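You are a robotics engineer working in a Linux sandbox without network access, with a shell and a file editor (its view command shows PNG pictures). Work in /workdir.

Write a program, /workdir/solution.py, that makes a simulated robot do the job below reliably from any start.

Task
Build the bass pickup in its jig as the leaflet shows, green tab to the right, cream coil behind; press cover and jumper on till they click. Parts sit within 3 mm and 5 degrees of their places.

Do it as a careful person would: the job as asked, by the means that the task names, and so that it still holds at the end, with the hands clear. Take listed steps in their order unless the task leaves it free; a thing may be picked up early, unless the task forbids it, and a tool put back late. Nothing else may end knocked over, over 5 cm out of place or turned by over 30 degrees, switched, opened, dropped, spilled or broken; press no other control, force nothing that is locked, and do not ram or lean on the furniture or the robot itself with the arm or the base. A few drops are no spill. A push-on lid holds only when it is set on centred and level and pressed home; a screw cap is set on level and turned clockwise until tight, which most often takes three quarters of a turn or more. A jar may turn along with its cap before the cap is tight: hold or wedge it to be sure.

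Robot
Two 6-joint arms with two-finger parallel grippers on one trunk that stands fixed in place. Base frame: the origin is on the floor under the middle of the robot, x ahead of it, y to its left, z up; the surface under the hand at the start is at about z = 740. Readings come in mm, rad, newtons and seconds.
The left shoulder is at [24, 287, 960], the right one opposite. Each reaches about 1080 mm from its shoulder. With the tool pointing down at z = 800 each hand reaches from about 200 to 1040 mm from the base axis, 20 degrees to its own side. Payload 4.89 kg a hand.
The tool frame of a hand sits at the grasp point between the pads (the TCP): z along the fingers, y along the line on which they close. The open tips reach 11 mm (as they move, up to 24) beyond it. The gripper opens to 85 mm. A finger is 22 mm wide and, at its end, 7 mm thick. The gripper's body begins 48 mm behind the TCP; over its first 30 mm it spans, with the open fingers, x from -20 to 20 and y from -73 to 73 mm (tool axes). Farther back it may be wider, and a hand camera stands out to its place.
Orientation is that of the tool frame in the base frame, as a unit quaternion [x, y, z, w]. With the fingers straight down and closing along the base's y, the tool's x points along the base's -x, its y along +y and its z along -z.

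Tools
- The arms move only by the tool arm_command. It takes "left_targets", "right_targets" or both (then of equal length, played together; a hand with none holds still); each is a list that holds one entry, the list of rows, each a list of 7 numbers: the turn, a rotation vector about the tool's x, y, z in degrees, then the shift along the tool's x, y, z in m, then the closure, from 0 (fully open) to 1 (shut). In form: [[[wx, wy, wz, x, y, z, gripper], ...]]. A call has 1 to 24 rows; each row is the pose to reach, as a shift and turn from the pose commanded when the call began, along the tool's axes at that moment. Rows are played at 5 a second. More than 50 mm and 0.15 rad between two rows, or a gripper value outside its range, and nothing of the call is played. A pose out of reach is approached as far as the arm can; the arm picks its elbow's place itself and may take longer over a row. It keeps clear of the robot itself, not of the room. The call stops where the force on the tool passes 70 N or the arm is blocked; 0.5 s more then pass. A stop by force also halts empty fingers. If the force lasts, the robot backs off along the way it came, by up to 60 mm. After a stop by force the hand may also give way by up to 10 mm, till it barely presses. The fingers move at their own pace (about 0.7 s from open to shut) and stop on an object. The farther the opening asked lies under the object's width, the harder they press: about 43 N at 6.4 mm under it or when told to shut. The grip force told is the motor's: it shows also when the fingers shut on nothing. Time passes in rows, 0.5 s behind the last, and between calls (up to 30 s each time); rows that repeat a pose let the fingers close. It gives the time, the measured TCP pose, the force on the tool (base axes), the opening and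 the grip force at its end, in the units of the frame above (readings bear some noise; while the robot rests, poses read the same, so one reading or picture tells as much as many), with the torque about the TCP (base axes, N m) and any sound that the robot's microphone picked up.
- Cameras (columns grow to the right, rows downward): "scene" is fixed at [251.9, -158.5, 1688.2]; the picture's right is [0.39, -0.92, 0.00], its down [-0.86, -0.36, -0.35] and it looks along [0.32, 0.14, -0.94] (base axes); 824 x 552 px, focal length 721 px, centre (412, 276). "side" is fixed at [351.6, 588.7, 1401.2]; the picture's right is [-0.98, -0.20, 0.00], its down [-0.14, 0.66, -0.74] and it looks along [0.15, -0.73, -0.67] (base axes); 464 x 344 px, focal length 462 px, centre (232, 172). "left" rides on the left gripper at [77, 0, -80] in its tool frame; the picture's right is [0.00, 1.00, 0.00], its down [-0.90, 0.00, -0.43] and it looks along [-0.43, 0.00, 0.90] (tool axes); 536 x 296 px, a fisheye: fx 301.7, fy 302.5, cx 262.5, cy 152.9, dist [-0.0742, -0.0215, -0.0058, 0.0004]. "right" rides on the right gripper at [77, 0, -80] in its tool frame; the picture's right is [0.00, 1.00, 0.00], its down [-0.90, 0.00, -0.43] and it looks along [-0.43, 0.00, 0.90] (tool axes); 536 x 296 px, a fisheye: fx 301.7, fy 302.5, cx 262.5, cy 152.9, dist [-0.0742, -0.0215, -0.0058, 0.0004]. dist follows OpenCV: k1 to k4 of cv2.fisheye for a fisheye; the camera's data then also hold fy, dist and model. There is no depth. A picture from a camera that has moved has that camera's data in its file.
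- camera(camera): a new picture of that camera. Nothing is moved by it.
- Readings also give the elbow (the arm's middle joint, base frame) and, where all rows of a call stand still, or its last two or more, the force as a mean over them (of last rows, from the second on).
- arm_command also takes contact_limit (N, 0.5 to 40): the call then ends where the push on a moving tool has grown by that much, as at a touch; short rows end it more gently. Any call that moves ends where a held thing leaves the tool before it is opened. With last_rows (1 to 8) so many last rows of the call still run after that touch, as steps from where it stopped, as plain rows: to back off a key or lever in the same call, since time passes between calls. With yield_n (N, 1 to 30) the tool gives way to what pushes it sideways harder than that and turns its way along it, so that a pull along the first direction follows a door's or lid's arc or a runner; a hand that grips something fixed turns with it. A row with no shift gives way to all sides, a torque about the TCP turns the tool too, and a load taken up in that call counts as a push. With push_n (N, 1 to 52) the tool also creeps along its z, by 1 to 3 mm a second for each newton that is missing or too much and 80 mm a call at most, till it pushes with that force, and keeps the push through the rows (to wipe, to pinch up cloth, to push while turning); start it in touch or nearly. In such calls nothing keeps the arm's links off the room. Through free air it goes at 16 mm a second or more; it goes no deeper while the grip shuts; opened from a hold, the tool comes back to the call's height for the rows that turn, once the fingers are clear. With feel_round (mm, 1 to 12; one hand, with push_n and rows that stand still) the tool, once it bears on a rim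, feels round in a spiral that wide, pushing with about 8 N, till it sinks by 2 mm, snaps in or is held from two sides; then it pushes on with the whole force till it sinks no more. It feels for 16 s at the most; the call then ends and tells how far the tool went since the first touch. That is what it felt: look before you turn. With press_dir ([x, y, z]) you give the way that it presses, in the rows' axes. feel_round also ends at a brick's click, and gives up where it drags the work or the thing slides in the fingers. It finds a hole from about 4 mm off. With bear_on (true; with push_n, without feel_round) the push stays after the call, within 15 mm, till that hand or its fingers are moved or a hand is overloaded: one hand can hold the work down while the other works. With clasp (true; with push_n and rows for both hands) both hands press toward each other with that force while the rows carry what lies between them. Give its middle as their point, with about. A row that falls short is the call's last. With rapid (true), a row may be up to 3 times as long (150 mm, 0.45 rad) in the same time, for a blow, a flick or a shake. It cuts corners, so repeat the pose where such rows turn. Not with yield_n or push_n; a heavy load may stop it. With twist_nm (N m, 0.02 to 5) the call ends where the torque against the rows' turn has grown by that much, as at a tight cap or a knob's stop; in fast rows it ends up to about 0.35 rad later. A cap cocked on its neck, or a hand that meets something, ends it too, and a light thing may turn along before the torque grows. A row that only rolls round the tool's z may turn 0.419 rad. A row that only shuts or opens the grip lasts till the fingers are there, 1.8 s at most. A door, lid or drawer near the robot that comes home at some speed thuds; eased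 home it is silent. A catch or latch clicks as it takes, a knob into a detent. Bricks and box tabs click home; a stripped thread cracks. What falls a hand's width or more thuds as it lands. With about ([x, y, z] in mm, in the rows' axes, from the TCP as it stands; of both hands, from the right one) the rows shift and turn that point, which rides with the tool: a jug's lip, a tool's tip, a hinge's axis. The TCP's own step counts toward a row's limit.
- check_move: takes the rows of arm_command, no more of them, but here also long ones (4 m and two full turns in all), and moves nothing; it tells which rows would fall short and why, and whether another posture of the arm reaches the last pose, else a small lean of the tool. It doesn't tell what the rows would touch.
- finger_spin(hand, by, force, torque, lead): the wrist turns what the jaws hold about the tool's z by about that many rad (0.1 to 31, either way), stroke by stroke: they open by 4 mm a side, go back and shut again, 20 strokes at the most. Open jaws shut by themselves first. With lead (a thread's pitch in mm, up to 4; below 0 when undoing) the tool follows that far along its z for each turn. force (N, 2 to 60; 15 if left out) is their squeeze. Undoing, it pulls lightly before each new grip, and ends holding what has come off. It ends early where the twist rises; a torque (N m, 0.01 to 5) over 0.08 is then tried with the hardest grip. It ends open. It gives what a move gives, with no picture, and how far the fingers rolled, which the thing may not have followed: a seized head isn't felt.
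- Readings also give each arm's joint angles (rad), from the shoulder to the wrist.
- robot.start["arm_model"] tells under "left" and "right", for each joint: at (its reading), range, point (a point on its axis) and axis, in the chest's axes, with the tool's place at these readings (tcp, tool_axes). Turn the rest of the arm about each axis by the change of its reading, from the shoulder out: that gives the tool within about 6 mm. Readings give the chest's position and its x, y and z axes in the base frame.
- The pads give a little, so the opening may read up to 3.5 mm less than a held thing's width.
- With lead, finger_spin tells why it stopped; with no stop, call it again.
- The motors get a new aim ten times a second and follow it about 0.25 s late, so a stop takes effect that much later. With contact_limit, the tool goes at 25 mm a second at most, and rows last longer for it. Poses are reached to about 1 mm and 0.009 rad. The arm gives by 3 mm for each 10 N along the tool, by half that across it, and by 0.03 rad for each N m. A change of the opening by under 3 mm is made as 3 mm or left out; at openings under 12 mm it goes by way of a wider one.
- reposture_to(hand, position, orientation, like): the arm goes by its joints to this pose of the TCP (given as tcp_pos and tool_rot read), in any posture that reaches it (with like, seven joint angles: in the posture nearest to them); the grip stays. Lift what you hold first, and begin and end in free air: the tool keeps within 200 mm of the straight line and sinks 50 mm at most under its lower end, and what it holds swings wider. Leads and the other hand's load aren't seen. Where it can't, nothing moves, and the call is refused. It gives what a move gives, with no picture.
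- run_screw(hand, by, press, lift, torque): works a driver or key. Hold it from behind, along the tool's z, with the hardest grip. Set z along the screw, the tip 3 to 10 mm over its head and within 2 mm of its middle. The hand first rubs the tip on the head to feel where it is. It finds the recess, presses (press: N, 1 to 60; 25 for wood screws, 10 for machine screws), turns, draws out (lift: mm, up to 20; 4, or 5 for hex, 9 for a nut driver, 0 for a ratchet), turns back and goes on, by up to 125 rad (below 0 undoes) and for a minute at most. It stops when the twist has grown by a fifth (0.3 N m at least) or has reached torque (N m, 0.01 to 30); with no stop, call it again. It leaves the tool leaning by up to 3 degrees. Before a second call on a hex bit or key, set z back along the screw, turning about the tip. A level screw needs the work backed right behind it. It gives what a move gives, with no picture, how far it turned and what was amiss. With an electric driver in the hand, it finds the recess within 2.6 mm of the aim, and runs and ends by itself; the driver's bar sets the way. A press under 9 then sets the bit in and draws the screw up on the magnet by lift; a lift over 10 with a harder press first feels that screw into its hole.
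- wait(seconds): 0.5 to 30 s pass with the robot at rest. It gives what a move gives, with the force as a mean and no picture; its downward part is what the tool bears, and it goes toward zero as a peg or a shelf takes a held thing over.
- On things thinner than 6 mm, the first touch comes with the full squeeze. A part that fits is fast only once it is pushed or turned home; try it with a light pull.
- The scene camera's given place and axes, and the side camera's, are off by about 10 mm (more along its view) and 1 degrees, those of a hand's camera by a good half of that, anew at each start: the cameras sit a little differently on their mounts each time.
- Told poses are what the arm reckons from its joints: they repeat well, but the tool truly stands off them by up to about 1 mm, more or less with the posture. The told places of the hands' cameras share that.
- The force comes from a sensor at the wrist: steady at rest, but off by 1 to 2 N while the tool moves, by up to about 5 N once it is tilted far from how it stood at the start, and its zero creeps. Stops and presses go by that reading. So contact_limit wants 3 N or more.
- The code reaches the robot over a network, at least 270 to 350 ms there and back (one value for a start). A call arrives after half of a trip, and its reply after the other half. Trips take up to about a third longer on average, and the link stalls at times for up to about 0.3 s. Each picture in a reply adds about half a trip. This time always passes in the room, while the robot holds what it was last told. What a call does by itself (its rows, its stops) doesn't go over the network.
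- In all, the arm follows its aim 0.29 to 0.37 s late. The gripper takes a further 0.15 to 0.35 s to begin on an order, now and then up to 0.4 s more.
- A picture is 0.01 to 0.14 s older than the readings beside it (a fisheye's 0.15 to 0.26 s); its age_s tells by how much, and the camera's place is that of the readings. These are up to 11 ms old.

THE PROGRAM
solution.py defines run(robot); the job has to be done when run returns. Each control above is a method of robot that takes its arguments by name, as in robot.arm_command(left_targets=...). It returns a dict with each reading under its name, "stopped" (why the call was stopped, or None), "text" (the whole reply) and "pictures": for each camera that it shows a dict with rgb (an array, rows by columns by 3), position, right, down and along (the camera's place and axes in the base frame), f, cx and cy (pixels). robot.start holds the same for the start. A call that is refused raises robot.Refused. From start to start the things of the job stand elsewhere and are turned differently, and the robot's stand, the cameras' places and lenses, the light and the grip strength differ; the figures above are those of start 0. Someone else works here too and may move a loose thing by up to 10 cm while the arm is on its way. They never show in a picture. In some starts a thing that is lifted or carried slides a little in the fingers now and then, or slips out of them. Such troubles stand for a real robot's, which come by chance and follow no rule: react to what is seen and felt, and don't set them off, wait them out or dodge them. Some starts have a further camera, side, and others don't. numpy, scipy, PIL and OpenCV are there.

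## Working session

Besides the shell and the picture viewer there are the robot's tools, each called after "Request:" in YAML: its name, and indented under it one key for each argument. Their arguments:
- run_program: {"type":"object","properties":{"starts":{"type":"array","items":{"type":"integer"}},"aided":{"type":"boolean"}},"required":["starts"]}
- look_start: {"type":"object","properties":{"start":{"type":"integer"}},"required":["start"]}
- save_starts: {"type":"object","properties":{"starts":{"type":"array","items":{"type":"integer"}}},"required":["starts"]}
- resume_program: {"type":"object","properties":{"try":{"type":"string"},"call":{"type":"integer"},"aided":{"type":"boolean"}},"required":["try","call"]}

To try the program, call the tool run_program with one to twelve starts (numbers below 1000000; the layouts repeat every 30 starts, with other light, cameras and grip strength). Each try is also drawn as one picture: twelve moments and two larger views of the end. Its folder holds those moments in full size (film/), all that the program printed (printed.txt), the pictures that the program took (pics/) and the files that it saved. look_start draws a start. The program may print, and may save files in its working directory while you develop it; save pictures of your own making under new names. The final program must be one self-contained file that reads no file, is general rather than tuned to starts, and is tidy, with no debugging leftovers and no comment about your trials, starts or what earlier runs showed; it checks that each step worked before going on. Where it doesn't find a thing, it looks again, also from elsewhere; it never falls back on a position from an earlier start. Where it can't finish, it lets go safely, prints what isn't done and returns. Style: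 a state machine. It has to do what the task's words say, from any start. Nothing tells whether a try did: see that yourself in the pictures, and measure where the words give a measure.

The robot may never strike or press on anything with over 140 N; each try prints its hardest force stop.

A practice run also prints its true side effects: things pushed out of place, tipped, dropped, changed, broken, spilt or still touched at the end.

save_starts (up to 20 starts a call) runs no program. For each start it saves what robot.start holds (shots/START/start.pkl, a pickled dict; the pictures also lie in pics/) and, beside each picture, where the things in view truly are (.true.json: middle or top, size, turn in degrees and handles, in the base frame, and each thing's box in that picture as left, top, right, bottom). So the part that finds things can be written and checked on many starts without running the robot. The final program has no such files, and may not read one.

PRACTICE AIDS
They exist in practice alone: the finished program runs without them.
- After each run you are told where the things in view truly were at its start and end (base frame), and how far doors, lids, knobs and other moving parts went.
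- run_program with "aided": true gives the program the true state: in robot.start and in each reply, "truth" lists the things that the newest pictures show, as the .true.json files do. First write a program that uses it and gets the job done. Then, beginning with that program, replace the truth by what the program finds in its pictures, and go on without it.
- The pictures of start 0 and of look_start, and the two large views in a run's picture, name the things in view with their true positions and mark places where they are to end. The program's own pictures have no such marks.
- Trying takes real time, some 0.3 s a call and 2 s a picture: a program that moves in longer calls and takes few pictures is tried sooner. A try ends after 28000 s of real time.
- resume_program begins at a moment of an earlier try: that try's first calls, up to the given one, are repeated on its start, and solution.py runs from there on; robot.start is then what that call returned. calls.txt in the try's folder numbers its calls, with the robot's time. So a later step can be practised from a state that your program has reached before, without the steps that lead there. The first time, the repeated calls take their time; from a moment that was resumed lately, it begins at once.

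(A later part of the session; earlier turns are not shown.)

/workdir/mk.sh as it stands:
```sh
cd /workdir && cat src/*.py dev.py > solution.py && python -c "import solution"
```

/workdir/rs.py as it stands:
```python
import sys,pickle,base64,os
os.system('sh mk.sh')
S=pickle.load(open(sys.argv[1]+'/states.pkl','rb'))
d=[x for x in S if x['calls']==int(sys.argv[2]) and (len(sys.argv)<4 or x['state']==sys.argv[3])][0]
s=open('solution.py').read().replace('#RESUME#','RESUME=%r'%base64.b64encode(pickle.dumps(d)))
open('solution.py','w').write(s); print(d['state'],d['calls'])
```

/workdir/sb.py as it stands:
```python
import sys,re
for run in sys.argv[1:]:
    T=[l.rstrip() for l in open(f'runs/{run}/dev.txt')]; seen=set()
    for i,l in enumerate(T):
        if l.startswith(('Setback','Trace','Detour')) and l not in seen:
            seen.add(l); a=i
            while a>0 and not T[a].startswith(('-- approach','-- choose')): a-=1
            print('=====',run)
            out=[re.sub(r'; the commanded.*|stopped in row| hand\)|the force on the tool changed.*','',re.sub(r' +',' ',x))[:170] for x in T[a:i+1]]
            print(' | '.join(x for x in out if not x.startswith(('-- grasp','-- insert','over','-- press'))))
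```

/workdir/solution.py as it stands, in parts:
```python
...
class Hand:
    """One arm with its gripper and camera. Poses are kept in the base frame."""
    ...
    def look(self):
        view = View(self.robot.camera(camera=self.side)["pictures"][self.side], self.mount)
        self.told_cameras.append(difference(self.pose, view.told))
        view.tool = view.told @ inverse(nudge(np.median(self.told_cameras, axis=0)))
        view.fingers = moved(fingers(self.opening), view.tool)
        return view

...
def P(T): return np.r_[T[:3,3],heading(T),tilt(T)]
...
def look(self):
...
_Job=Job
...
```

Request:
run_program:
  starts: [90,91,92,94,95,96,97,98,99,162,164,165]
  aided: true

```text
start 90: the program ran to its end; ended at 820 s after 386 calls; force stops 0; side effects: none; picture: runs/033_start90/film.png
truly, at the start (base frame, mm): brass base plate middle [445.0, 66.0, 761.0], turned -78.0 degrees; bar magnet middle [555.0, 143.0, 753.0], turned -83.0 degrees; cream wound coil middle [683.0, -227.0, 746.0], turned -74.0 degrees; black wound coil middle [630.0, -262.0, 746.0], turned -91.0 degrees; steel pole piece middle [482.0, 210.0, 751.0], turned -105.0 degrees; steel pole piece middle [577.0, -32.0, 751.0], turned -65.0 degrees; steel pole piece middle [582.0, -176.0, 751.0], turned -26.0 degrees; steel pole piece middle [661.0, -158.0, 751.0], turned -37.0 degrees; steel pole piece middle [582.0, -207.0, 751.0], turned 164.0 degrees; steel pole piece middle [540.0, 56.0, 751.0], turned -15.0 degrees; steel pole piece middle [621.0, -157.0, 751.0], turned 82.0 degrees; steel pole piece middle [544.0, -37.0, 751.0], turned 163.0 degrees; black pickup cover middle [675.0, 107.0, 750.0], turned -110.0 degrees; red jumper middle [559.0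, -277.0, 746.0], turned -102.0 degrees; tuner plate middle [673.0, -392.0, 746.0], turned -85.0 degrees; tuner plate middle [561.0, -388.0, 746.0], turned -94.0 degrees
truly, at the end (base frame, mm): brass base plate middle [635.0, -50.0, 766.0], turned -90.0 degrees; bar magnet middle [635.0, -40.0, 759.0], turned -90.0 degrees; cream wound coil middle [646.0, -40.0, 768.0], turned -90.0 degrees; black wound coil middle [624.0, -39.0, 768.0], turned -90.0 degrees; steel pole piece middle [646.0, -50.0, 768.0], turned -90.0 degrees; steel pole piece middle [646.0, -11.0, 768.0], turned 33.0 degrees; steel pole piece middle [624.0, -30.0, 768.0], turned -26.0 degrees; steel pole piece middle [624.0, -11.0, 768.0], turned -65.0 degrees; steel pole piece middle [625.0, -68.0, 768.0], turned 150.0 degrees; steel pole piece middle [646.0, -69.0, 768.0], turned -162.0 degrees; steel pole piece middle [624.0, -49.0, 768.0], turned -126.0 degrees; steel pole piece middle [646.0, -30.0, 768.0], turned 128.0 degrees; black pickup cover middle [635.0, -40.0, 767.0], turned -90.0 degrees; red jumper middle [635.0, -100.0, 765.0], turned 90.0 degrees; walnut care case middle [447.0, 474.0, 764.0], turned -90.0 degrees; brass bush middle [461.0, -520.0, 757.0], turned -90.0 degrees
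The pickup is built.

start 91: the program ran to its end; ended at 779 s after 384 calls; force stops 0; side effects: none; picture: runs/033_start91/film.png
truly, at the start (base frame, mm): brass base plate middle [431.0, 208.0, 758.0], turned 96.0 degrees; bar magnet middle [562.0, 196.0, 753.0], turned -84.0 degrees; cream wound coil middle [696.0, -120.0, 746.0], turned -104.0 degrees; black wound coil middle [569.0, -163.0, 746.0], turned -89.0 degrees; steel pole piece middle [592.0, 111.0, 751.0], turned -59.0 degrees; steel pole piece middle [553.0, 18.0, 751.0], turned 69.0 degrees; steel pole piece middle [545.0, -91.0, 751.0], turned -2.0 degrees; steel pole piece middle [534.0, 50.0, 751.0], turned 169.0 degrees; steel pole piece middle [520.0, -9.0, 751.0], turned 94.0 degrees; steel pole piece middle [525.0, 122.0, 751.0], turned 150.0 degrees; steel pole piece middle [658.0, -274.0, 751.0], turned 89.0 degrees; steel pole piece middle [423.0, 75.0, 751.0], turned 25.0 degrees; black pickup cover middle [773.0, 282.0, 750.0], turned 173.0 degrees; red jumper middle [642.0, -144.0, 746.0], turned -89.0 degrees; tuner plate middle [561.0, -338.0, 746.0], turned -94.0 degrees; blue wax stick middle [557.0, 367.0, 771.0], turned -90.0 degrees
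truly, at the end (base frame, mm): brass base plate middle [635.0, 0.0, 766.0], turned -90.0 degrees; bar magnet middle [636.0, 9.0, 759.0], turned -90.0 degrees; cream wound coil middle [646.0, 10.0, 768.0], turned -90.0 degrees; black wound coil middle [624.0, 10.0, 768.0], turned -90.0 degrees; steel pole piece middle [646.0, 20.0, 768.0], turned -60.0 degrees; steel pole piece middle [646.0, 0.0, 768.0], turned 82.0 degrees; steel pole piece middle [624.0, 38.0, 768.0], turned -22.0 degrees; steel pole piece middle [646.0, -18.0, 768.0], turned -148.0 degrees; steel pole piece middle [624.0, 0.0, 768.0], turned 57.0 degrees; steel pole piece middle [646.0, 38.0, 768.0], turned 165.0 degrees; steel pole piece middle [624.0, 19.0, 768.0], turned -89.0 degrees; steel pole piece middle [624.0, -19.0, 768.0], turned 63.0 degrees; black pickup cover middle [635.0, 10.0, 767.0], turned 90.0 degrees; red jumper middle [635.0, -50.0, 765.0], turned -90.0 degrees; walnut care case middle [447.0, 524.0, 764.0], turned -90.0 degrees; brass bush middle [461.0, -520.0, 757.0], turned -90.0 degrees
The pickup is built.

start 92: the program ran to its end; ended at 773 s after 380 calls; force stops 0; side effects: none; picture: runs/033_start92/film.png
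truly, at the start (base frame, mm): brass base plate middle [542.0, 291.0, 761.0], turned -94.0 degrees; bar magnet middle [491.0, 246.0, 753.0], turned -90.0 degrees; cream wound coil middle [634.0, -119.0, 746.0], turned -77.0 degrees; black wound coil middle [531.0, -93.0, 746.0], turned -109.0 degrees; steel pole piece middle [376.0, 45.0, 751.0], turned 29.0 degrees; steel pole piece middle [373.0, 172.0, 751.0], turned 50.0 degrees; steel pole piece middle [670.0, 22.0, 751.0], turned 172.0 degrees; steel pole piece middle [661.0, 54.0, 751.0], turned 28.0 degrees; steel pole piece middle [558.0, -169.0, 751.0], turned 91.0 degrees; steel pole piece middle [459.0, -19.0, 751.0], turned -119.0 degrees; steel pole piece middle [578.0, -75.0, 751.0], turned 60.0 degrees; steel pole piece middle [550.0, 152.0, 751.0], turned -155.0 degrees; black pickup cover middle [642.0, 213.0, 750.0], turned -97.0 degrees; red jumper middle [655.0, -45.0, 746.0], turned -83.0 degrees; blue wax stick middle [507.0, 417.0, 771.0], turned -90.0 degrees; black paste jar middle [561.0, 423.0, 761.0], turned -90.0 degrees
truly, at the end (base frame, mm): brass base plate middle [585.0, 50.0, 766.0], turned -90.0 degrees; bar magnet middle [585.0, 59.0, 759.0], turned -90.0 degrees; cream wound coil middle [596.0, 60.0, 768.0], turned -90.0 degrees; black wound coil middle [574.0, 59.0, 768.0], turned -90.0 degrees; steel pole piece middle [574.0, 31.0, 768.0], turned 61.0 degrees; steel pole piece middle [596.0, 88.0, 768.0], turned 57.0 degrees; steel pole piece middle [596.0, 31.0, 768.0], turned -147.0 degrees; steel pole piece middle [596.0, 50.0, 768.0], turned 40.0 degrees; steel pole piece middle [574.0, 50.0, 768.0], turned 78.0 degrees; steel pole piece middle [575.0, 88.0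, 768.0], turned -120.0 degrees; steel pole piece middle [575.0, 69.0, 768.0], turned 44.0 degrees; steel pole piece middle [596.0, 69.0, 768.0], turned -150.0 degrees; black pickup cover middle [585.0, 60.0, 767.0], turned -90.0 degrees; red jumper middle [585.0, 0.0, 765.0], turned -90.0 degrees; white polish bottle middle [449.0, 423.0, 788.0], turned -90.0 degrees; brass slide middle [387.0, 417.0, 769.0], turned -90.0 degrees
The pickup is built.

start 94: the program ran to its end; ended at 1041 s after 503 calls; force stops 0; side effects: none; picture: runs/033_start94/film.png
truly, at the start (base frame, mm): brass base plate middle [507.0, 31.0, 759.0], turned -83.0 degrees; bar magnet middle [553.0, 249.0, 753.0], turned -100.0 degrees; cream wound coil middle [681.0, -97.0, 746.0], turned 103.0 degrees; black wound coil middle [574.0, -146.0, 746.0], turned -91.0 degrees; steel pole piece middle [539.0, 174.0, 751.0], turned -125.0 degrees; steel pole piece middle [528.0, -158.0, 751.0], turned 106.0 degrees; steel pole piece middle [702.0, 312.0, 751.0], turned 122.0 degrees; steel pole piece middle [410.0, -75.0, 751.0], turned 176.0 degrees; steel pole piece middle [618.0, -34.0, 751.0], turned -130.0 degrees; steel pole piece middle [571.0, 171.0, 751.0], turned -155.0 degrees; steel pole piece middle [724.0, 84.0, 751.0], turned 109.0 degrees; steel pole piece middle [597.0, -73.0, 751.0], turned -39.0 degrees; black pickup cover middle [703.0, 240.0, 750.0], turned -91.0 degrees; red jumper middle [510.0, -76.0, 746.0], turned -33.0 degrees; blue wax stick middle [557.0, 417.0, 771.0], turned -90.0 degrees; white polish bottle middle [499.0, 423.0, 788.0], turned -90.0 degrees
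truly, at the end (base frame, mm): brass base plate middle [635.0, 50.0, 766.0], turned -90.0 degrees; bar magnet middle [635.0, 60.0, 759.0], turned -90.0 degrees; cream wound coil middle [647.0, 60.0, 768.0], turned 90.0 degrees; black wound coil middle [624.0, 60.0, 768.0], turned -90.0 degrees; steel pole piece middle [646.0, 50.0, 768.0], turned -120.0 degrees; steel pole piece middle [624.0, 50.0, 768.0], turned -90.0 degrees; steel pole piece middle [624.0, 31.0, 768.0], turned 119.0 degrees; steel pole piece middle [624.0, 69.0, 768.0], turned 151.0 degrees; steel pole piece middle [624.0, 88.0, 768.0], turned -120.0 degrees; steel pole piece middle [646.0, 88.0, 768.0], turned -121.0 degrees; steel pole piece middle [646.0, 69.0, 768.0], turned -61.0 degrees; steel pole piece middle [647.0, 31.0, 768.0], turned 59.0 degrees; black pickup cover middle [635.0, 60.0, 767.0], turned -90.0 degrees; red jumper middle [635.0, 0.0, 765.0], turned 90.0 degrees; brass slide middle [437.0, 417.0, 769.0], turned -90.0 degrees; brass bush middle [461.0, -520.0, 757.0], turned -90.0 degrees
Setback: the right hand did not get where it was sent (stopped in row 5 (right hand): the held thing left the 
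Setback: the right hand did not get where it was sent (stopped in row 5 (right hand): the held thing left the 
Setback: the pole piece has slid in the fingers
The pickup is built.

start 95: the program ran to its end; ended at 868 s after 425 calls; force stops 0; side effects: none; picture: runs/033_start95/film.png
truly, at the start (base frame, mm): brass base plate middle [734.0, 221.0, 752.0], turned -75.0 degrees; bar magnet middle [628.0, 245.0, 753.0], turned -99.0 degrees; cream wound coil middle [738.0, -142.0, 746.0], turned -82.0 degrees; black wound coil middle [611.0, -158.0, 746.0], turned -102.0 degrees; steel pole piece middle [600.0, -65.0, 751.0], turned -71.0 degrees; steel pole piece middle [614.0, 155.0, 751.0], turned -132.0 degrees; steel pole piece middle [759.0, 26.0, 751.0], turned -54.0 degrees; steel pole piece middle [492.0, 204.0, 751.0], turned 135.0 degrees; steel pole piece middle [758.0, -25.0, 751.0], turned 63.0 degrees; steel pole piece middle [662.0, -99.0, 751.0], turned -63.0 degrees; steel pole piece middle [569.0, 74.0, 751.0], turned 74.0 degrees; steel pole piece middle [568.0, 140.0, 751.0], turned 72.0 degrees; black pickup cover middle [503.0, 305.0, 750.0], turned 93.0 degrees; red jumper middle [484.0, 170.0, 746.0], turned -135.0 degrees; white polish bottle middle [549.0, 423.0, 788.0], turned -90.0 degrees; tuner plate middle [611.0, -288.0, 746.0], turned -94.0 degrees
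truly, at the end (base frame, mm): brass base plate middle [685.0, 50.0, 766.0], turned -90.0 degrees; bar magnet middle [685.0, 60.0, 759.0], turned -90.0 degrees; cream wound coil middle [696.0, 60.0, 768.0], turned -90.0 degrees; black wound coil middle [675.0, 60.0, 768.0], turned -90.0 degrees; steel pole piece middle [675.0, 70.0, 768.0], turned -90.0 degrees; steel pole piece middle [696.0, 89.0, 768.0], turned 60.0 degrees; steel pole piece middle [696.0, 31.0, 768.0], turned -27.0 degrees; steel pole piece middle [674.0, 32.0, 768.0], turned 151.0 degrees; steel pole piece middle [675.0, 51.0, 768.0], turned -124.0 degrees; steel pole piece middle [674.0, 89.0, 768.0], turned 96.0 degrees; steel pole piece middle [696.0, 50.0, 768.0], turned 91.0 degrees; steel pole piece middle [696.0, 69.0, 768.0], turned -89.0 degrees; black pickup cover middle [685.0, 60.0, 767.0], turned 90.0 degrees; red jumper middle [685.0, 0.0, 765.0], turned 91.0 degrees; amber oil bottle middle [351.0, 417.0, 779.0], turned -90.0 degrees; red pick tin middle [419.0, 423.0, 753.0], turned -90.0 degrees
Setback: the cream coil is not between the fingers
Setback: the cover is not on its seat
The pickup is built.

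start 96: the program ran to its end; ended at 767 s after 381 calls; force stops 0; side effects: none; picture: runs/033_start96/film.png
truly, at the start (base frame, mm): brass base plate middle [560.0, 191.0, 763.0], turned -85.0 degrees; bar magnet middle [499.0, 196.0, 753.0], turned -86.0 degrees; cream wound coil middle [659.0, -102.0, 746.0], turned 72.0 degrees; black wound coil middle [566.0, -183.0, 746.0], turned 140.0 degrees; steel pole piece middle [597.0, -124.0, 751.0], turned -165.0 degrees; steel pole piece middle [669.0, 55.0, 751.0], turned 31.0 degrees; steel pole piece middle [501.0, 68.0, 751.0], turned 19.0 degrees; steel pole piece middle [544.0, -258.0, 751.0], turned 24.0 degrees; steel pole piece middle [447.0, 123.0, 751.0], turned 58.0 degrees; steel pole piece middle [470.0, -146.0, 751.0], turned -36.0 degrees; steel pole piece middle [416.0, 235.0, 751.0], turned 46.0 degrees; steel pole piece middle [376.0, 111.0, 751.0], turned -40.0 degrees; black pickup cover middle [650.0, 208.0, 750.0], turned -90.0 degrees; red jumper middle [391.0, -108.0, 746.0], turned 160.0 degrees; tuner plate middle [623.0, -342.0, 746.0], turned -85.0 degrees; blue wax stick middle [507.0, 367.0, 771.0], turned -90.0 degrees
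truly, at the end (base frame, mm): brass base plate middle [585.0, 0.0, 766.0], turned -90.0 degrees; bar magnet middle [585.0, 10.0, 759.0], turned -90.0 degrees; cream wound coil middle [596.0, 10.0, 768.0], turned 90.0 degrees; black wound coil middle [575.0, 10.0, 768.0], turned 90.0 degrees; steel pole piece middle [574.0, 19.0, 768.0], turned 180.0 degrees; steel pole piece middle [596.0, -19.0, 768.0], turned -107.0 degrees; steel pole piece middle [596.0, 19.0, 768.0], turned 55.0 degrees; steel pole piece middle [574.0, 0.0, 768.0], turned 32.0 degrees; steel pole piece middle [574.0, -19.0, 768.0], turned 58.0 degrees; steel pole piece middle [574.0, 39.0, 768.0], turned -65.0 degrees; steel pole piece middle [596.0, 38.0, 768.0], turned 59.0 degrees; steel pole piece middle [596.0, 0.0, 768.0], turned 0.0 degrees; black pickup cover middle [585.0, 10.0, 767.0], turned -90.0 degrees; red jumper middle [585.0, -50.0, 765.0], turned -90.0 degrees; brass bush middle [411.0, -520.0, 757.0], turned -90.0 degrees; brass bush middle [411.0, -470.0, 757.0], turned -90.0 degrees
The pickup is built.

start 97: the program ran to its end; ended at 766 s after 381 calls; force stops 0; side effects: none; picture: runs/033_start97/film.png
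truly, at the start (base frame, mm): brass base plate middle [557.0, 138.0, 763.0], turned -90.0 degrees; bar magnet middle [506.0, 145.0, 753.0], turned -87.0 degrees; cream wound coil middle [634.0, -264.0, 746.0], turned 71.0 degrees; black wound coil middle [500.0, -213.0, 746.0], turned -58.0 degrees; steel pole piece middle [743.0, 217.0, 751.0], turned -173.0 degrees; steel pole piece middle [400.0, -266.0, 751.0], turned -96.0 degrees; steel pole piece middle [490.0, -26.0, 751.0], turned 45.0 degrees; steel pole piece middle [458.0, 37.0, 751.0], turned 148.0 degrees; steel pole piece middle [624.0, 67.0, 751.0], turned 167.0 degrees; steel pole piece middle [507.0, -125.0, 751.0], turned 25.0 degrees; steel pole piece middle [376.0, -157.0, 751.0], turned -19.0 degrees; steel pole piece middle [499.0, -298.0, 751.0], turned -127.0 degrees; black pickup cover middle [652.0, 144.0, 750.0], turned -89.0 degrees; red jumper middle [483.0, 73.0, 746.0], turned 170.0 degrees; tuner plate middle [623.0, -392.0, 746.0], turned -85.0 degrees; tuner plate middle [511.0, -388.0, 746.0], turned -94.0 degrees
truly, at the end (base frame, mm): brass base plate middle [585.0, -50.0, 766.0], turned -90.0 degrees; bar magnet middle [586.0, -40.0, 759.0], turned -90.0 degrees; cream wound coil middle [596.0, -41.0, 768.0], turned 90.0 degrees; black wound coil middle [575.0, -40.0, 768.0], turned -90.0 degrees; steel pole piece middle [596.0, -69.0, 768.0], turned 178.0 degrees; steel pole piece middle [575.0, -12.0, 768.0], turned -88.0 degrees; steel pole piece middle [596.0, -12.0, 768.0], turned 15.0 degrees; steel pole piece middle [596.0, -31.0, 768.0], turned 152.0 degrees; steel pole piece middle [596.0, -50.0, 768.0], turned 180.0 degrees; steel pole piece middle [575.0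, -68.0, 768.0], turned -5.0 degrees; steel pole piece middle [575.0, -49.0, 768.0], turned -27.0 degrees; steel pole piece middle [575.0, -31.0, 768.0], turned -117.0 degrees; black pickup cover middle [585.0, -40.0, 767.0], turned -90.0 degrees; red jumper middle [585.0, -100.0, 765.0], turned 89.0 degrees; brass bush middle [411.0, -520.0, 757.0], turned -90.0 degrees; brass bush middle [411.0, -570.0, 757.0], turned -90.0 degrees
The pickup is built.

start 98: the program ran to its end; ended at 800 s after 386 calls; force stops 0; side effects: none; picture: runs/033_start98/film.png
truly, at the start (base frame, mm): brass base plate middle [478.0, 143.0, 759.0], turned -179.0 degrees; bar magnet middle [504.0, 249.0, 753.0], turned -85.0 degrees; cream wound coil middle [635.0, -81.0, 746.0], turned 120.0 degrees; black wound coil middle [535.0, -124.0, 746.0], turned -79.0 degrees; steel pole piece middle [659.0, 114.0, 751.0], turned 89.0 degrees; steel pole piece middle [482.0, -52.0, 751.0], turned -171.0 degrees; steel pole piece middle [481.0, 62.0, 751.0], turned 113.0 degrees; steel pole piece middle [431.0, 296.0, 751.0], turned -106.0 degrees; steel pole piece middle [446.0, 202.0, 751.0], turned 103.0 degrees; steel pole piece middle [515.0, 95.0, 751.0], turned 42.0 degrees; steel pole piece middle [515.0, -34.0, 751.0], turned -131.0 degrees; steel pole piece middle [450.0, -136.0, 751.0], turned 64.0 degrees; black pickup cover middle [643.0, 246.0, 750.0], turned -93.0 degrees; red jumper middle [545.0, -53.0, 746.0], turned 92.0 degrees; black paste jar middle [561.0, 423.0, 761.0], turned -90.0 degrees; blue wax stick middle [507.0, 417.0, 771.0], turned -90.0 degrees
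truly, at the end (base frame, mm): brass base plate middle [585.0, 50.0, 766.0], turned -90.0 degrees; bar magnet middle [585.0, 59.0, 759.0], turned 90.0 degrees; cream wound coil middle [596.0, 59.0, 768.0], turned 90.0 degrees; black wound coil middle [574.0, 59.0, 768.0], turned -90.0 degrees; steel pole piece middle [574.0, 31.0, 768.0], turned 104.0 degrees; steel pole piece middle [573.0, 88.0, 768.0], turned 147.0 degrees; steel pole piece middle [596.0, 31.0, 768.0], turned 153.0 degrees; steel pole piece middle [596.0, 88.0, 768.0], turned 73.0 degrees; steel pole piece middle [596.0, 50.0, 768.0], turned 120.0 degrees; steel pole piece middle [596.0, 69.0, 768.0], turned 35.0 degrees; steel pole piece middle [574.0, 50.0, 768.0], turned -152.0 degrees; steel pole piece middle [574.0, 69.0, 768.0], turned 58.0 degrees; black pickup cover middle [585.0, 60.0, 767.0], turned -90.0 degrees; red jumper middle [585.0, 0.0, 765.0], turned 90.0 degrees; white polish bottle middle [449.0, 423.0, 788.0], turned -90.0 degrees; brass slide middle [387.0, 417.0, 769.0], turned -90.0 degrees
The pickup is built.

start 99: the program ran to its end; ended at 856 s after 418 calls; force stops 0; side effects: none; picture: runs/033_start99/film.png
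truly, at the start (base frame, mm): brass base plate middle [557.0, 138.0, 763.0], turned -90.0 degrees; bar magnet middle [488.0, 150.0, 753.0], turned -94.0 degrees; cream wound coil middle [652.0, -273.0, 746.0], turned 116.0 degrees; black wound coil middle [557.0, -196.0, 746.0], turned -88.0 degrees; steel pole piece middle [483.0, -97.0, 751.0], turned -111.0 degrees; steel pole piece middle [380.0, -12.0, 751.0], turned -121.0 degrees; steel pole piece middle [692.0, 205.0, 751.0], turned 121.0 degrees; steel pole piece middle [508.0, -54.0, 751.0], turned -166.0 degrees; steel pole piece middle [409.0, 187.0, 751.0], turned 151.0 degrees; steel pole piece middle [380.0, -87.0, 751.0], turned 161.0 degrees; steel pole piece middle [487.0, 59.0, 751.0], turned 144.0 degrees; steel pole piece middle [621.0, -162.0, 751.0], turned -8.0 degrees; black pickup cover middle [645.0, 127.0, 750.0], turned -97.0 degrees; red jumper middle [518.0, -195.0, 746.0], turned 176.0 degrees; blue wax stick middle [507.0, 317.0, 771.0], turned -90.0 degrees; white polish bottle middle [449.0, 323.0, 788.0], turned -90.0 degrees
truly, at the end (base frame, mm): brass base plate middle [585.0, -50.0, 766.0], turned -90.0 degrees; bar magnet middle [585.0, -39.0, 759.0], turned -90.0 degrees; cream wound coil middle [596.0, -40.0, 768.0], turned 90.0 degrees; black wound coil middle [574.0, -40.0, 768.0], turned -90.0 degrees; steel pole piece middle [574.0, -11.0, 768.0], turned -117.0 degrees; steel pole piece middle [574.0, -69.0, 768.0], turned -150.0 degrees; steel pole piece middle [596.0, -50.0, 768.0], turned 119.0 degrees; steel pole piece middle [574.0, -31.0, 768.0], turned 159.0 degrees; steel pole piece middle [596.0, -31.0, 768.0], turned -12.0 degrees; steel pole piece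 middle [596.0, -12.0, 768.0], turned 129.0 degrees; steel pole piece middle [596.0, -68.0, 768.0], turned -177.0 degrees; steel pole piece middle [574.0, -49.0, 768.0], turned -33.0 degrees; black pickup cover middle [585.0, -40.0, 767.0], turned -90.0 degrees; red jumper middle [585.0, -100.0, 765.0], turned 90.0 degrees; brass bush middle [411.0, -520.0, 757.0], turned -90.0 degrees; brass bush middle [411.0, -570.0, 757.0], turned -90.0 degrees
Setback: the lying jumper is not between the fingers
The pickup is built.

start 162: the program ran to its end; ended at 808 s after 385 calls; force stops 0; side effects: none; picture: runs/033_start162/film.png
truly, at the start (base frame, mm): brass base plate middle [557.0, 188.0, 763.0], turned -90.0 degrees; bar magnet middle [491.0, 196.0, 753.0], turned -90.0 degrees; cream wound coil middle [640.0, -179.0, 746.0], turned -90.0 degrees; black wound coil middle [553.0, -166.0, 746.0], turned -82.0 degrees; steel pole piece middle [422.0, -263.0, 751.0], turned -36.0 degrees; steel pole piece middle [398.0, 208.0, 751.0], turned 69.0 degrees; steel pole piece middle [470.0, -164.0, 751.0], turned -10.0 degrees; steel pole piece middle [508.0, 13.0, 751.0], turned 131.0 degrees; steel pole piece middle [601.0, -200.0, 751.0], turned -149.0 degrees; steel pole piece middle [608.0, -93.0, 751.0], turned 80.0 degrees; steel pole piece middle [466.0, 51.0, 751.0], turned -103.0 degrees; steel pole piece middle [678.0, -239.0, 751.0], turned -59.0 degrees; black pickup cover middle [486.0, -72.0, 750.0], turned -95.0 degrees; red jumper middle [490.0, -232.0, 746.0], turned -151.0 degrees; blue wax stick middle [507.0, 367.0, 771.0], turned -90.0 degrees; pickup leaflet middle [776.0, 40.0, 873.0], turned -92.0 degrees
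truly, at the end (base frame, mm): brass base plate middle [585.0, 0.0, 766.0], turned -90.0 degrees; bar magnet middle [585.0, 11.0, 759.0], turned -90.0 degrees; cream wound coil middle [596.0, 10.0, 768.0], turned -90.0 degrees; black wound coil middle [574.0, 10.0, 768.0], turned -90.0 degrees; steel pole piece middle [574.0, 20.0, 768.0], turned 152.0 degrees; steel pole piece middle [596.0, 1.0, 768.0], turned 92.0 degrees; steel pole piece middle [574.0, 39.0, 768.0], turned 148.0 degrees; steel pole piece middle [596.0, 20.0, 768.0], turned 153.0 degrees; steel pole piece middle [574.0, -18.0, 768.0], turned -162.0 degrees; steel pole piece middle [574.0, 1.0, 768.0], turned 60.0 degrees; steel pole piece middle [596.0, -18.0, 768.0], turned -69.0 degrees; steel pole piece middle [596.0, 39.0, 768.0], turned -60.0 degrees; black pickup cover middle [585.0, 10.0, 767.0], turned -89.0 degrees; red jumper middle [585.0, -50.0, 765.0], turned 91.0 degrees; brass bush middle [411.0, -520.0, 757.0], turned -90.0 degrees; brass bush middle [411.0, -470.0, 757.0], turned -90.0 degrees
The pickup is built.

start 164: the program ran to its end; ended at 833 s after 379 calls; force stops 0; side effects: none; picture: runs/033_start164/film.png
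truly, at the start (base frame, mm): brass base plate middle [557.0, 188.0, 763.0], turned -90.0 degrees; bar magnet middle [489.0, 196.0, 753.0], turned -92.0 degrees; cream wound coil middle [625.0, -160.0, 746.0], turned -98.0 degrees; black wound coil middle [515.0, -176.0, 746.0], turned -124.0 degrees; steel pole piece middle [501.0, -82.0, 751.0], turned -167.0 degrees; steel pole piece middle [486.0, 53.0, 751.0], turned 104.0 degrees; steel pole piece middle [373.0, -37.0, 751.0], turned 15.0 degrees; steel pole piece middle [473.0, -97.0, 751.0], turned 66.0 degrees; steel pole piece middle [398.0, 269.0, 751.0], turned -22.0 degrees; steel pole piece middle [706.0, -225.0, 751.0], turned -168.0 degrees; steel pole piece middle [371.0, 183.0, 751.0], turned 45.0 degrees; steel pole piece middle [509.0, -41.0, 751.0], turned -81.0 degrees; black pickup cover middle [647.0, 177.0, 750.0], turned 76.0 degrees; red jumper middle [579.0, -155.0, 746.0], turned 64.0 degrees; tuner plate middle [623.0, -342.0, 746.0], turned -85.0 degrees; blue wax stick middle [507.0, 367.0, 771.0], turned -90.0 degrees
truly, at the end (base frame, mm): brass base plate middle [585.0, 0.0, 766.0], turned -90.0 degrees; bar magnet middle [585.0, 10.0, 759.0], turned -90.0 degrees; cream wound coil middle [596.0, 9.0, 768.0], turned -90.0 degrees; black wound coil middle [574.0, 10.0, 768.0], turned -90.0 degrees; steel pole piece middle [596.0, 38.0, 768.0], turned 156.0 degrees; steel pole piece middle [596.0, -19.0, 768.0], turned -48.0 degrees; steel pole piece middle [574.0, -19.0, 768.0], turned -17.0 degrees; steel pole piece middle [575.0, 38.0, 768.0], turned -85.0 degrees; steel pole piece middle [596.0, 19.0, 768.0], turned -31.0 degrees; steel pole piece middle [575.0, 19.0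, 768.0], turned -145.0 degrees; steel pole piece middle [596.0, 0.0, 768.0], turned 60.0 degrees; steel pole piece middle [574.0, 0.0, 768.0], turned -124.0 degrees; black pickup cover middle [585.0, 10.0, 767.0], turned 90.0 degrees; red jumper middle [585.0, -50.0, 765.0], turned -90.0 degrees; brass bush middle [411.0, -520.0, 757.0], turned -90.0 degrees; brass bush middle [411.0, -470.0, 757.0], turned -90.0 degrees
The pickup is built.

start 165: the program ran to its end; ended at 1079 s after 499 calls; force stops 0; side effects: none; picture: runs/033_start165/film.png
truly, at the start (base frame, mm): brass base plate middle [557.0, 188.0, 763.0], turned -90.0 degrees; bar magnet middle [481.0, 196.0, 753.0], turned -88.0 degrees; cream wound coil middle [646.0, -158.0, 746.0], turned -76.0 degrees; black wound coil middle [541.0, -194.0, 746.0], turned 58.0 degrees; steel pole piece middle [478.0, 97.0, 751.0], turned -154.0 degrees; steel pole piece middle [464.0, -60.0, 751.0], turned 156.0 degrees; steel pole piece middle [449.0, 56.0, 751.0], turned -17.0 degrees; steel pole piece middle [602.0, 279.0, 751.0], turned -19.0 degrees; steel pole piece middle [640.0, -48.0, 751.0], turned -156.0 degrees; steel pole piece middle [382.0, 60.0, 751.0], turned -87.0 degrees; steel pole piece middle [475.0, -268.0, 751.0], turned -71.0 degrees; steel pole piece middle [490.0, -110.0, 751.0], turned -172.0 degrees; black pickup cover middle [634.0, 186.0, 750.0], turned -102.0 degrees; red jumper middle [481.0, -168.0, 746.0], turned 39.0 degrees; blue wax stick middle [507.0, 367.0, 771.0], turned -90.0 degrees; black paste jar middle [561.0, 373.0, 761.0], turned -90.0 degrees
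truly, at the end (base frame, mm): brass base plate middle [585.0, 0.0, 766.0], turned -90.0 degrees; bar magnet middle [585.0, 10.0, 759.0], turned -90.0 degrees; cream wound coil middle [597.0, 9.0, 768.0], turned 90.0 degrees; black wound coil middle [575.0, 10.0, 768.0], turned 90.0 degrees; steel pole piece middle [596.0, 19.0, 768.0], turned -120.0 degrees; steel pole piece middle [574.0, 0.0, 768.0], turned 117.0 degrees; steel pole piece middle [574.0, -19.0, 768.0], turned 70.0 degrees; steel pole piece middle [596.0, 0.0, 768.0], turned 150.0 degrees; steel pole piece middle [597.0, -19.0, 768.0], turned -178.0 degrees; steel pole piece middle [596.0, 38.0, 768.0], turned -90.0 degrees; steel pole piece middle [574.0, 38.0, 768.0], turned -65.0 degrees; steel pole piece middle [574.0, 19.0, 768.0], turned -179.0 degrees; black pickup cover middle [585.0, 10.0, 767.0], turned -90.0 degrees; red jumper middle [585.0, -50.0, 765.0], turned -90.0 degrees; brass bush middle [411.0, -520.0, 757.0], turned -90.0 degrees; brass bush middle [411.0, -470.0, 757.0], turned -90.0 degrees
Setback: the bar magnet has slid in the fingers
Setback: the bar magnet has slid in the fingers
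Setback: the left hand did not get where it was sent (stopped in row 9 (left hand): the held thing left the to
Detour the jumper rests on a narrow face
The pickup is built.
```

```bash
cd /workdir && grep -A22 -- "-- line_up cover" runs/033_start95/dev.txt | cut -c1-200; python sb.py 033_start94 033_start165 033_start99| cut -c1-700; for f in runs/033_*/dev.txt; do echo $f $(grep -c 'heard: snap' $f) $(grep -c thud $f) $(grep -B1 -A1 'heard: snap' $f | grep -E '^(push|felt)' | awk '{print $1,$2,$3}' | tr '\n' '|'); done
```

```text
-- line_up cover left call 356 t 719
   look 90
_hold [ 0.12  0.25 -0.19 -0.01 -0.34  0.39] 0.70
   look 91
_hold [ 0.06  0.03 -0.08  0.07 -0.04 -0.  ] 0.69
stack [ 0.01  0.12 -0.   -0.   -0.    0.06] 0.83
-- insert cover left call 360 t 0
down 0.54 [-0.23 -0.01 -0.54  0.11 -0.24  0.32] [ 0.  -0.5  5. ] None
-- press cover left call 365 t 736
touch  0.92 [ 0.3 -0.4  1.5] False
push 15 0.22 [-1.   0.7 14.5] False
   ~ heard: snap
push 25 -3.58 [-2.5  0.6 19.9] True
Setback: the cover is not on its seat
-- recover cover left call 372 t 749
-- press cover left call 373 t 751
touch  1.72 [ 0.6 -0.5  0.7] True
touch  -0.38 [ 0.  -0.4  1.3] True
-- choose cover left call 378 t 763
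-- approach lying jumper left call 378 t 763
   look 92
   look 93
refine lying jumper [ 0.9   0.53 -0.02  0.   -0.   -1.27] 0.73
===== 033_start94
-- approach pole piece right call 204 t 393 |  look 54 |  look 55 | refine pole piece [ 0.14 0.18 0.28 -0. -0. -0. ] 0.87 | grip 9.40 | -- line_up pole piece right call 212 t 411 | Setback: the right hand did not get where it was sent ( 5 (right: the held thing left the tool
===== 033_start94
-- approach pole piece right call 387 t 755 |  look 102 |  look 103 | refine pole piece [-0.48 -0.15 0.28 -0. 0. 0. ] 0.82 | grip 9.70 | -- line_up pole piece right call 394 t 771 |  look 104 | _hold [ 3.29 0.09 0.03 -0.02 0.01 0. ] 0.70 | Setback: the pole piece has slid in the fingers
===== 033_start165
-- approach bar magnet left call 82 t 180 |  look 30 |  look 31 | refine bar magnet [-0.61 0.17 0.01 -0. -0. 1.73] 0.60 | grip 11.50 | -- line_up bar magnet left call 89 t 193 |  look 32 | _hold [-0.02 -0.48 0.01 0.02 -0. -0.14] 0.30 | Setback: the bar magnet has slid in the fingers
===== 033_start165
-- approach jumper left call 391 t 835 |  look 88 |  look 89 | refine jumper [-0.57 0.31 -0.15 -0. 0. -1.44] 0.70 | grip 15.10 | -- line_up jumper left call 398 t 851 | Setback: the left hand did not get where it was sent ( 9 (left: the held thing left the tool
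===== 033_start165
-- approach lying jumper left call 426 t 902 |  look 102 |  look 103 | refine lying jumper [ 2.62 1.42 -0.26 0. -0. 0.72] 0.37 | refine lying jumper [ 1.85 -1.38 -0.24 -0. -0. -0.08] 0.33 | refine jumper on edge [ 1.94 -1.16 -0.24 0. 0. 0.65] 0.45 | refine jumper on edge [ 0.23 -0.51 -0.24 -0. -0. 2.12] 0.68 | grip 12.00 | -- lay_down jumper on edge left call 434 t 920 | -- examine jumper on edge left call 439 t 935 |  look 104 | refine lying jumper [-3.52 1.2 -0.01 -0. 0. 0.92] 0.62 | refine lying jumper [ 1.71 3.03 -0.02 0. 0. 0.69] 0.48 | refine jumper on edge [-1.49 1.29 0.01 -0. 0. 0.48] 0.88 | refine jumper on edge [-0.23 0.01 -0.03 0. 0. 0.5 ] 0.41 | Detour the jumper rests on a narro
===== 033_start99
-- approach lying jumper right call 334 t 673 |  look 78 |  look 79 | refine lying jumper [-0.22 -0.18 -0.06 -0. 0. -0.35] 0.39 | refine lying jumper [-0.36 -0.21 -0.07 0. 0. 0.77] 0.37 | refine jumper on edge [ 1.06 -0.28 -0.07 -0. 0. -0.22] 0.28 | refine jumper on edge [ 1.14 0.47 -0.06 0. 0. -0.55] 0.22 | grip 0.00 | Setback: the lying jumper is not between the fingers
runs/033_start162/dev.txt 2 0 push 15 -1.01|felt -0.22 [-0.58|
runs/033_start164/dev.txt 2 0 push 15 -0.60|felt -0.17 [-0.78|
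runs/033_start165/dev.txt 2 0 push 15 -0.91|felt 0.78 [|felt -0.22 [-0.08|
runs/033_start90/dev.txt 2 0 push 15 -0.70|felt 0.44 [-0.57|felt -0.26 [-0.57|
runs/033_start91/dev.txt 2 0 push 15 0.52|push 25 -0.68|felt 0.92 [|felt 0.02 [|
runs/033_start92/dev.txt 2 0 push 15 -0.30|felt 0.72 [-0.46|felt -0.28 [-0.36|
runs/033_start94/dev.txt 2 0 push 15 0.19|push 25 -0.61|felt 0.91 [-0.48|felt -0.29 [-0.28|
runs/033_start95/dev.txt 2 0 push 15 0.22|push 25 -3.58|felt 0.55 [-0.34|felt -0.45 [-0.44|
runs/033_start96/dev.txt 2 0 push 15 0.30|push 25 -0.90|felt 0.75 [-2.05|felt -0.35 [-1.85|
runs/033_start97/dev.txt 2 0 push 15 -0.60|felt 0.48 [-0.46|felt -0.52 [-0.66|
runs/033_start98/dev.txt 2 0 push 15 -0.61|felt 0.68 [-0.9|felt -0.32 [-1.|
runs/033_start99/dev.txt 2 0 push 15 0.11|push 25 -0.79|felt -0.23 [-1.74|
```

```bash
cd /workdir && python rs.py runs/033_start95 365 press && cat >> solution.py <<'EOF'
_p2=Hand._play
def p2(self,poses,**o):
    r=_p2(self,poses,**o); print('play',o,len(poses),P(poses[-1]),P(self.pose),self.force,self.opening,self.reply['stopped'])
    if 'push_n' in o: self.look()
    return r
Hand._play=p2
_Job.choose=lambda s:None
EOF
grep -h -E "^push [0-9]+ " runs/0{16,17,18,19,29,33}_*/dev.txt | awk '{print $3}' | sort -n | head -8 | tr '\n' ' '
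```

```text
press 365
-3.58 -1.40 -1.30 -1.20 -1.09 -1.08 -1.01 -1.00 grep: runs/017_*/dev.txt: No such file or directory
```

Request:
resume_program:
  try: "033_start95"
  call: 365
  aided: true

```text
start 95: the program ran to its end; ended at 751 s after 9 calls; force stops 0; side effects: none; picture: runs/034_start95/film.png
truly, at the start (base frame, mm): brass base plate middle [734.0, 221.0, 752.0], turned -75.0 degrees; bar magnet middle [628.0, 245.0, 753.0], turned -99.0 degrees; cream wound coil middle [738.0, -142.0, 746.0], turned -82.0 degrees; black wound coil middle [611.0, -158.0, 746.0], turned -102.0 degrees; steel pole piece middle [600.0, -65.0, 751.0], turned -71.0 degrees; steel pole piece middle [614.0, 155.0, 751.0], turned -132.0 degrees; steel pole piece middle [759.0, 26.0, 751.0], turned -54.0 degrees; steel pole piece middle [492.0, 204.0, 751.0], turned 135.0 degrees; steel pole piece middle [758.0, -25.0, 751.0], turned 63.0 degrees; steel pole piece middle [662.0, -99.0, 751.0], turned -63.0 degrees; steel pole piece middle [569.0, 74.0, 751.0], turned 74.0 degrees; steel pole piece middle [568.0, 140.0, 751.0], turned 72.0 degrees; black pickup cover middle [503.0, 305.0, 750.0], turned 93.0 degrees; red jumper middle [484.0, 170.0, 746.0], turned -135.0 degrees; white polish bottle middle [549.0, 423.0, 788.0], turned -90.0 degrees; tuner plate middle [611.0, -288.0, 746.0], turned -94.0 degrees
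truly, at the end (base frame, mm): brass base plate middle [685.0, 50.0, 766.0], turned -90.0 degrees; bar magnet middle [685.0, 60.0, 759.0], turned -90.0 degrees; cream wound coil middle [696.0, 60.0, 768.0], turned -90.0 degrees; black wound coil middle [675.0, 60.0, 768.0], turned -90.0 degrees; steel pole piece middle [675.0, 70.0, 768.0], turned -90.0 degrees; steel pole piece middle [696.0, 89.0, 768.0], turned 60.0 degrees; steel pole piece middle [696.0, 31.0, 768.0], turned -27.0 degrees; steel pole piece middle [675.0, 32.0, 768.0], turned 151.0 degrees; steel pole piece middle [675.0, 51.0, 768.0], turned -124.0 degrees; steel pole piece middle [675.0, 89.0, 768.0], turned 95.0 degrees; steel pole piece middle [696.0, 51.0, 768.0], turned 90.0 degrees; steel pole piece middle [696.0, 69.0, 768.0], turned -90.0 degrees; black pickup cover middle [685.0, 60.0, 767.0], turned 90.0 degrees; red jumper middle [484.0, 170.0, 746.0], turned -135.0 degrees; pickup leaflet middle [896.0, 60.0, 873.0], turned -90.0 degrees; brass bush middle [511.0, -520.0, 757.0], turned -90.0 degrees
```

```bash
cd /workdir && cut -c1-220 runs/034_start95/dev.txt
```

```text
-- press cover left call 365 t 736
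play {} 5 [685.1   44.5  804.5   89.27 179.77] [685.1   44.5  804.5   89.35 179.77] [ 1.1 -0.2 -0.1] 36.40 None
play {} 2 [685.14  59.18 804.5   89.92 179.97] [685.1   59.6  804.5   89.84 179.66] [ 0.6 -0.5  0.9] 36.40 None
touch  0.62 [ 0.8 -0.3  1.9] False
play {'contact_limit': 5} 5 [685.14  59.18 796.28  89.92 179.97] [685.4   59.3  800.9   90.16 179.84] [ 0.8 -0.3  1.9] 36.40 stopped in row 5 (left hand): the force on the tool changed by as much as was asked; the comman
push 15 0.12 [-1.1  0.8 14.9] False
play {'push_n': 15} 6 [685.4   59.3  800.9   90.16 179.84] [685.9   59.2  800.4   90.16 179.84] [-1.1  0.8 14.9] 36.80 None
   look 0
   ~ heard: snap
push 25 -0.68 [-2.3  0.8 24.8] True
play {'push_n': 25} 6 [685.9   59.2  800.4   90.16 179.84] [685.4   59.2  799.6   90.08 179.77] [-2.3  0.8 24.8] 33.20 None
   look 1
play {} 2 [685.34  59.26 821.6   90.08 179.77] [684.6   59.5  810.1   90.08 179.53] [ 0.5 -0.2  0.5] 35.30 stopped in row 2 (left hand): the held thing left the tool; the commanded pose is now the measured one
play {} 2 [685.34  59.26 821.6   90.08 179.77] [685.5   58.9  821.9   90.16 179.89] [ 0.3 -0.5  0.2] 35.70 None
```

```bash
cd /workdir && python - <<'EOF'
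import glob,re,collections
c=collections.defaultdict(list); j=collections.Counter(); seen=set()
for f in sorted(glob.glob('runs/*/dev.txt')):
    s=f.split('start')[1].split('/')[0]
    T=[l.rstrip() for l in open(f)]
    cur=None
    for i,l in enumerate(T):
        if l.startswith('-- '): cur=l
        m=re.match(r'push (\d+) (-?[\d.]+) .*(True|False)',l)
        if m and cur and 'press cover' in cur and (s,m[1]) not in seen:
            seen.add((s,m[1])); c[m[1],m[3]].append(float(m[2]))
for k in sorted(c): print(k,len(c[k]),sorted(c[k])[:5],sorted(c[k])[-3:])
EOF
```

```text
('15', 'False') 30 [-1.3, -1.28, -0.09, -0.01, 0.01] [0.61, 0.61, 0.8]
('15', 'True') 26 [-1.4, -1.01, -0.91, -0.9, -0.88] [-0.38, -0.3, -0.3]
('25', 'False') 1 [-0.48] [-0.48]
('25', 'True') 30 [-3.58, -1.2, -1.09, -1.08, -1.0] [-0.48, -0.39, 0.2]
('35', 'False') 1 [-0.68] [-0.68]
('45', 'False') 1 [-1.38] [-1.38]
('52', 'False') 1 [-1.98] [-1.98]
```

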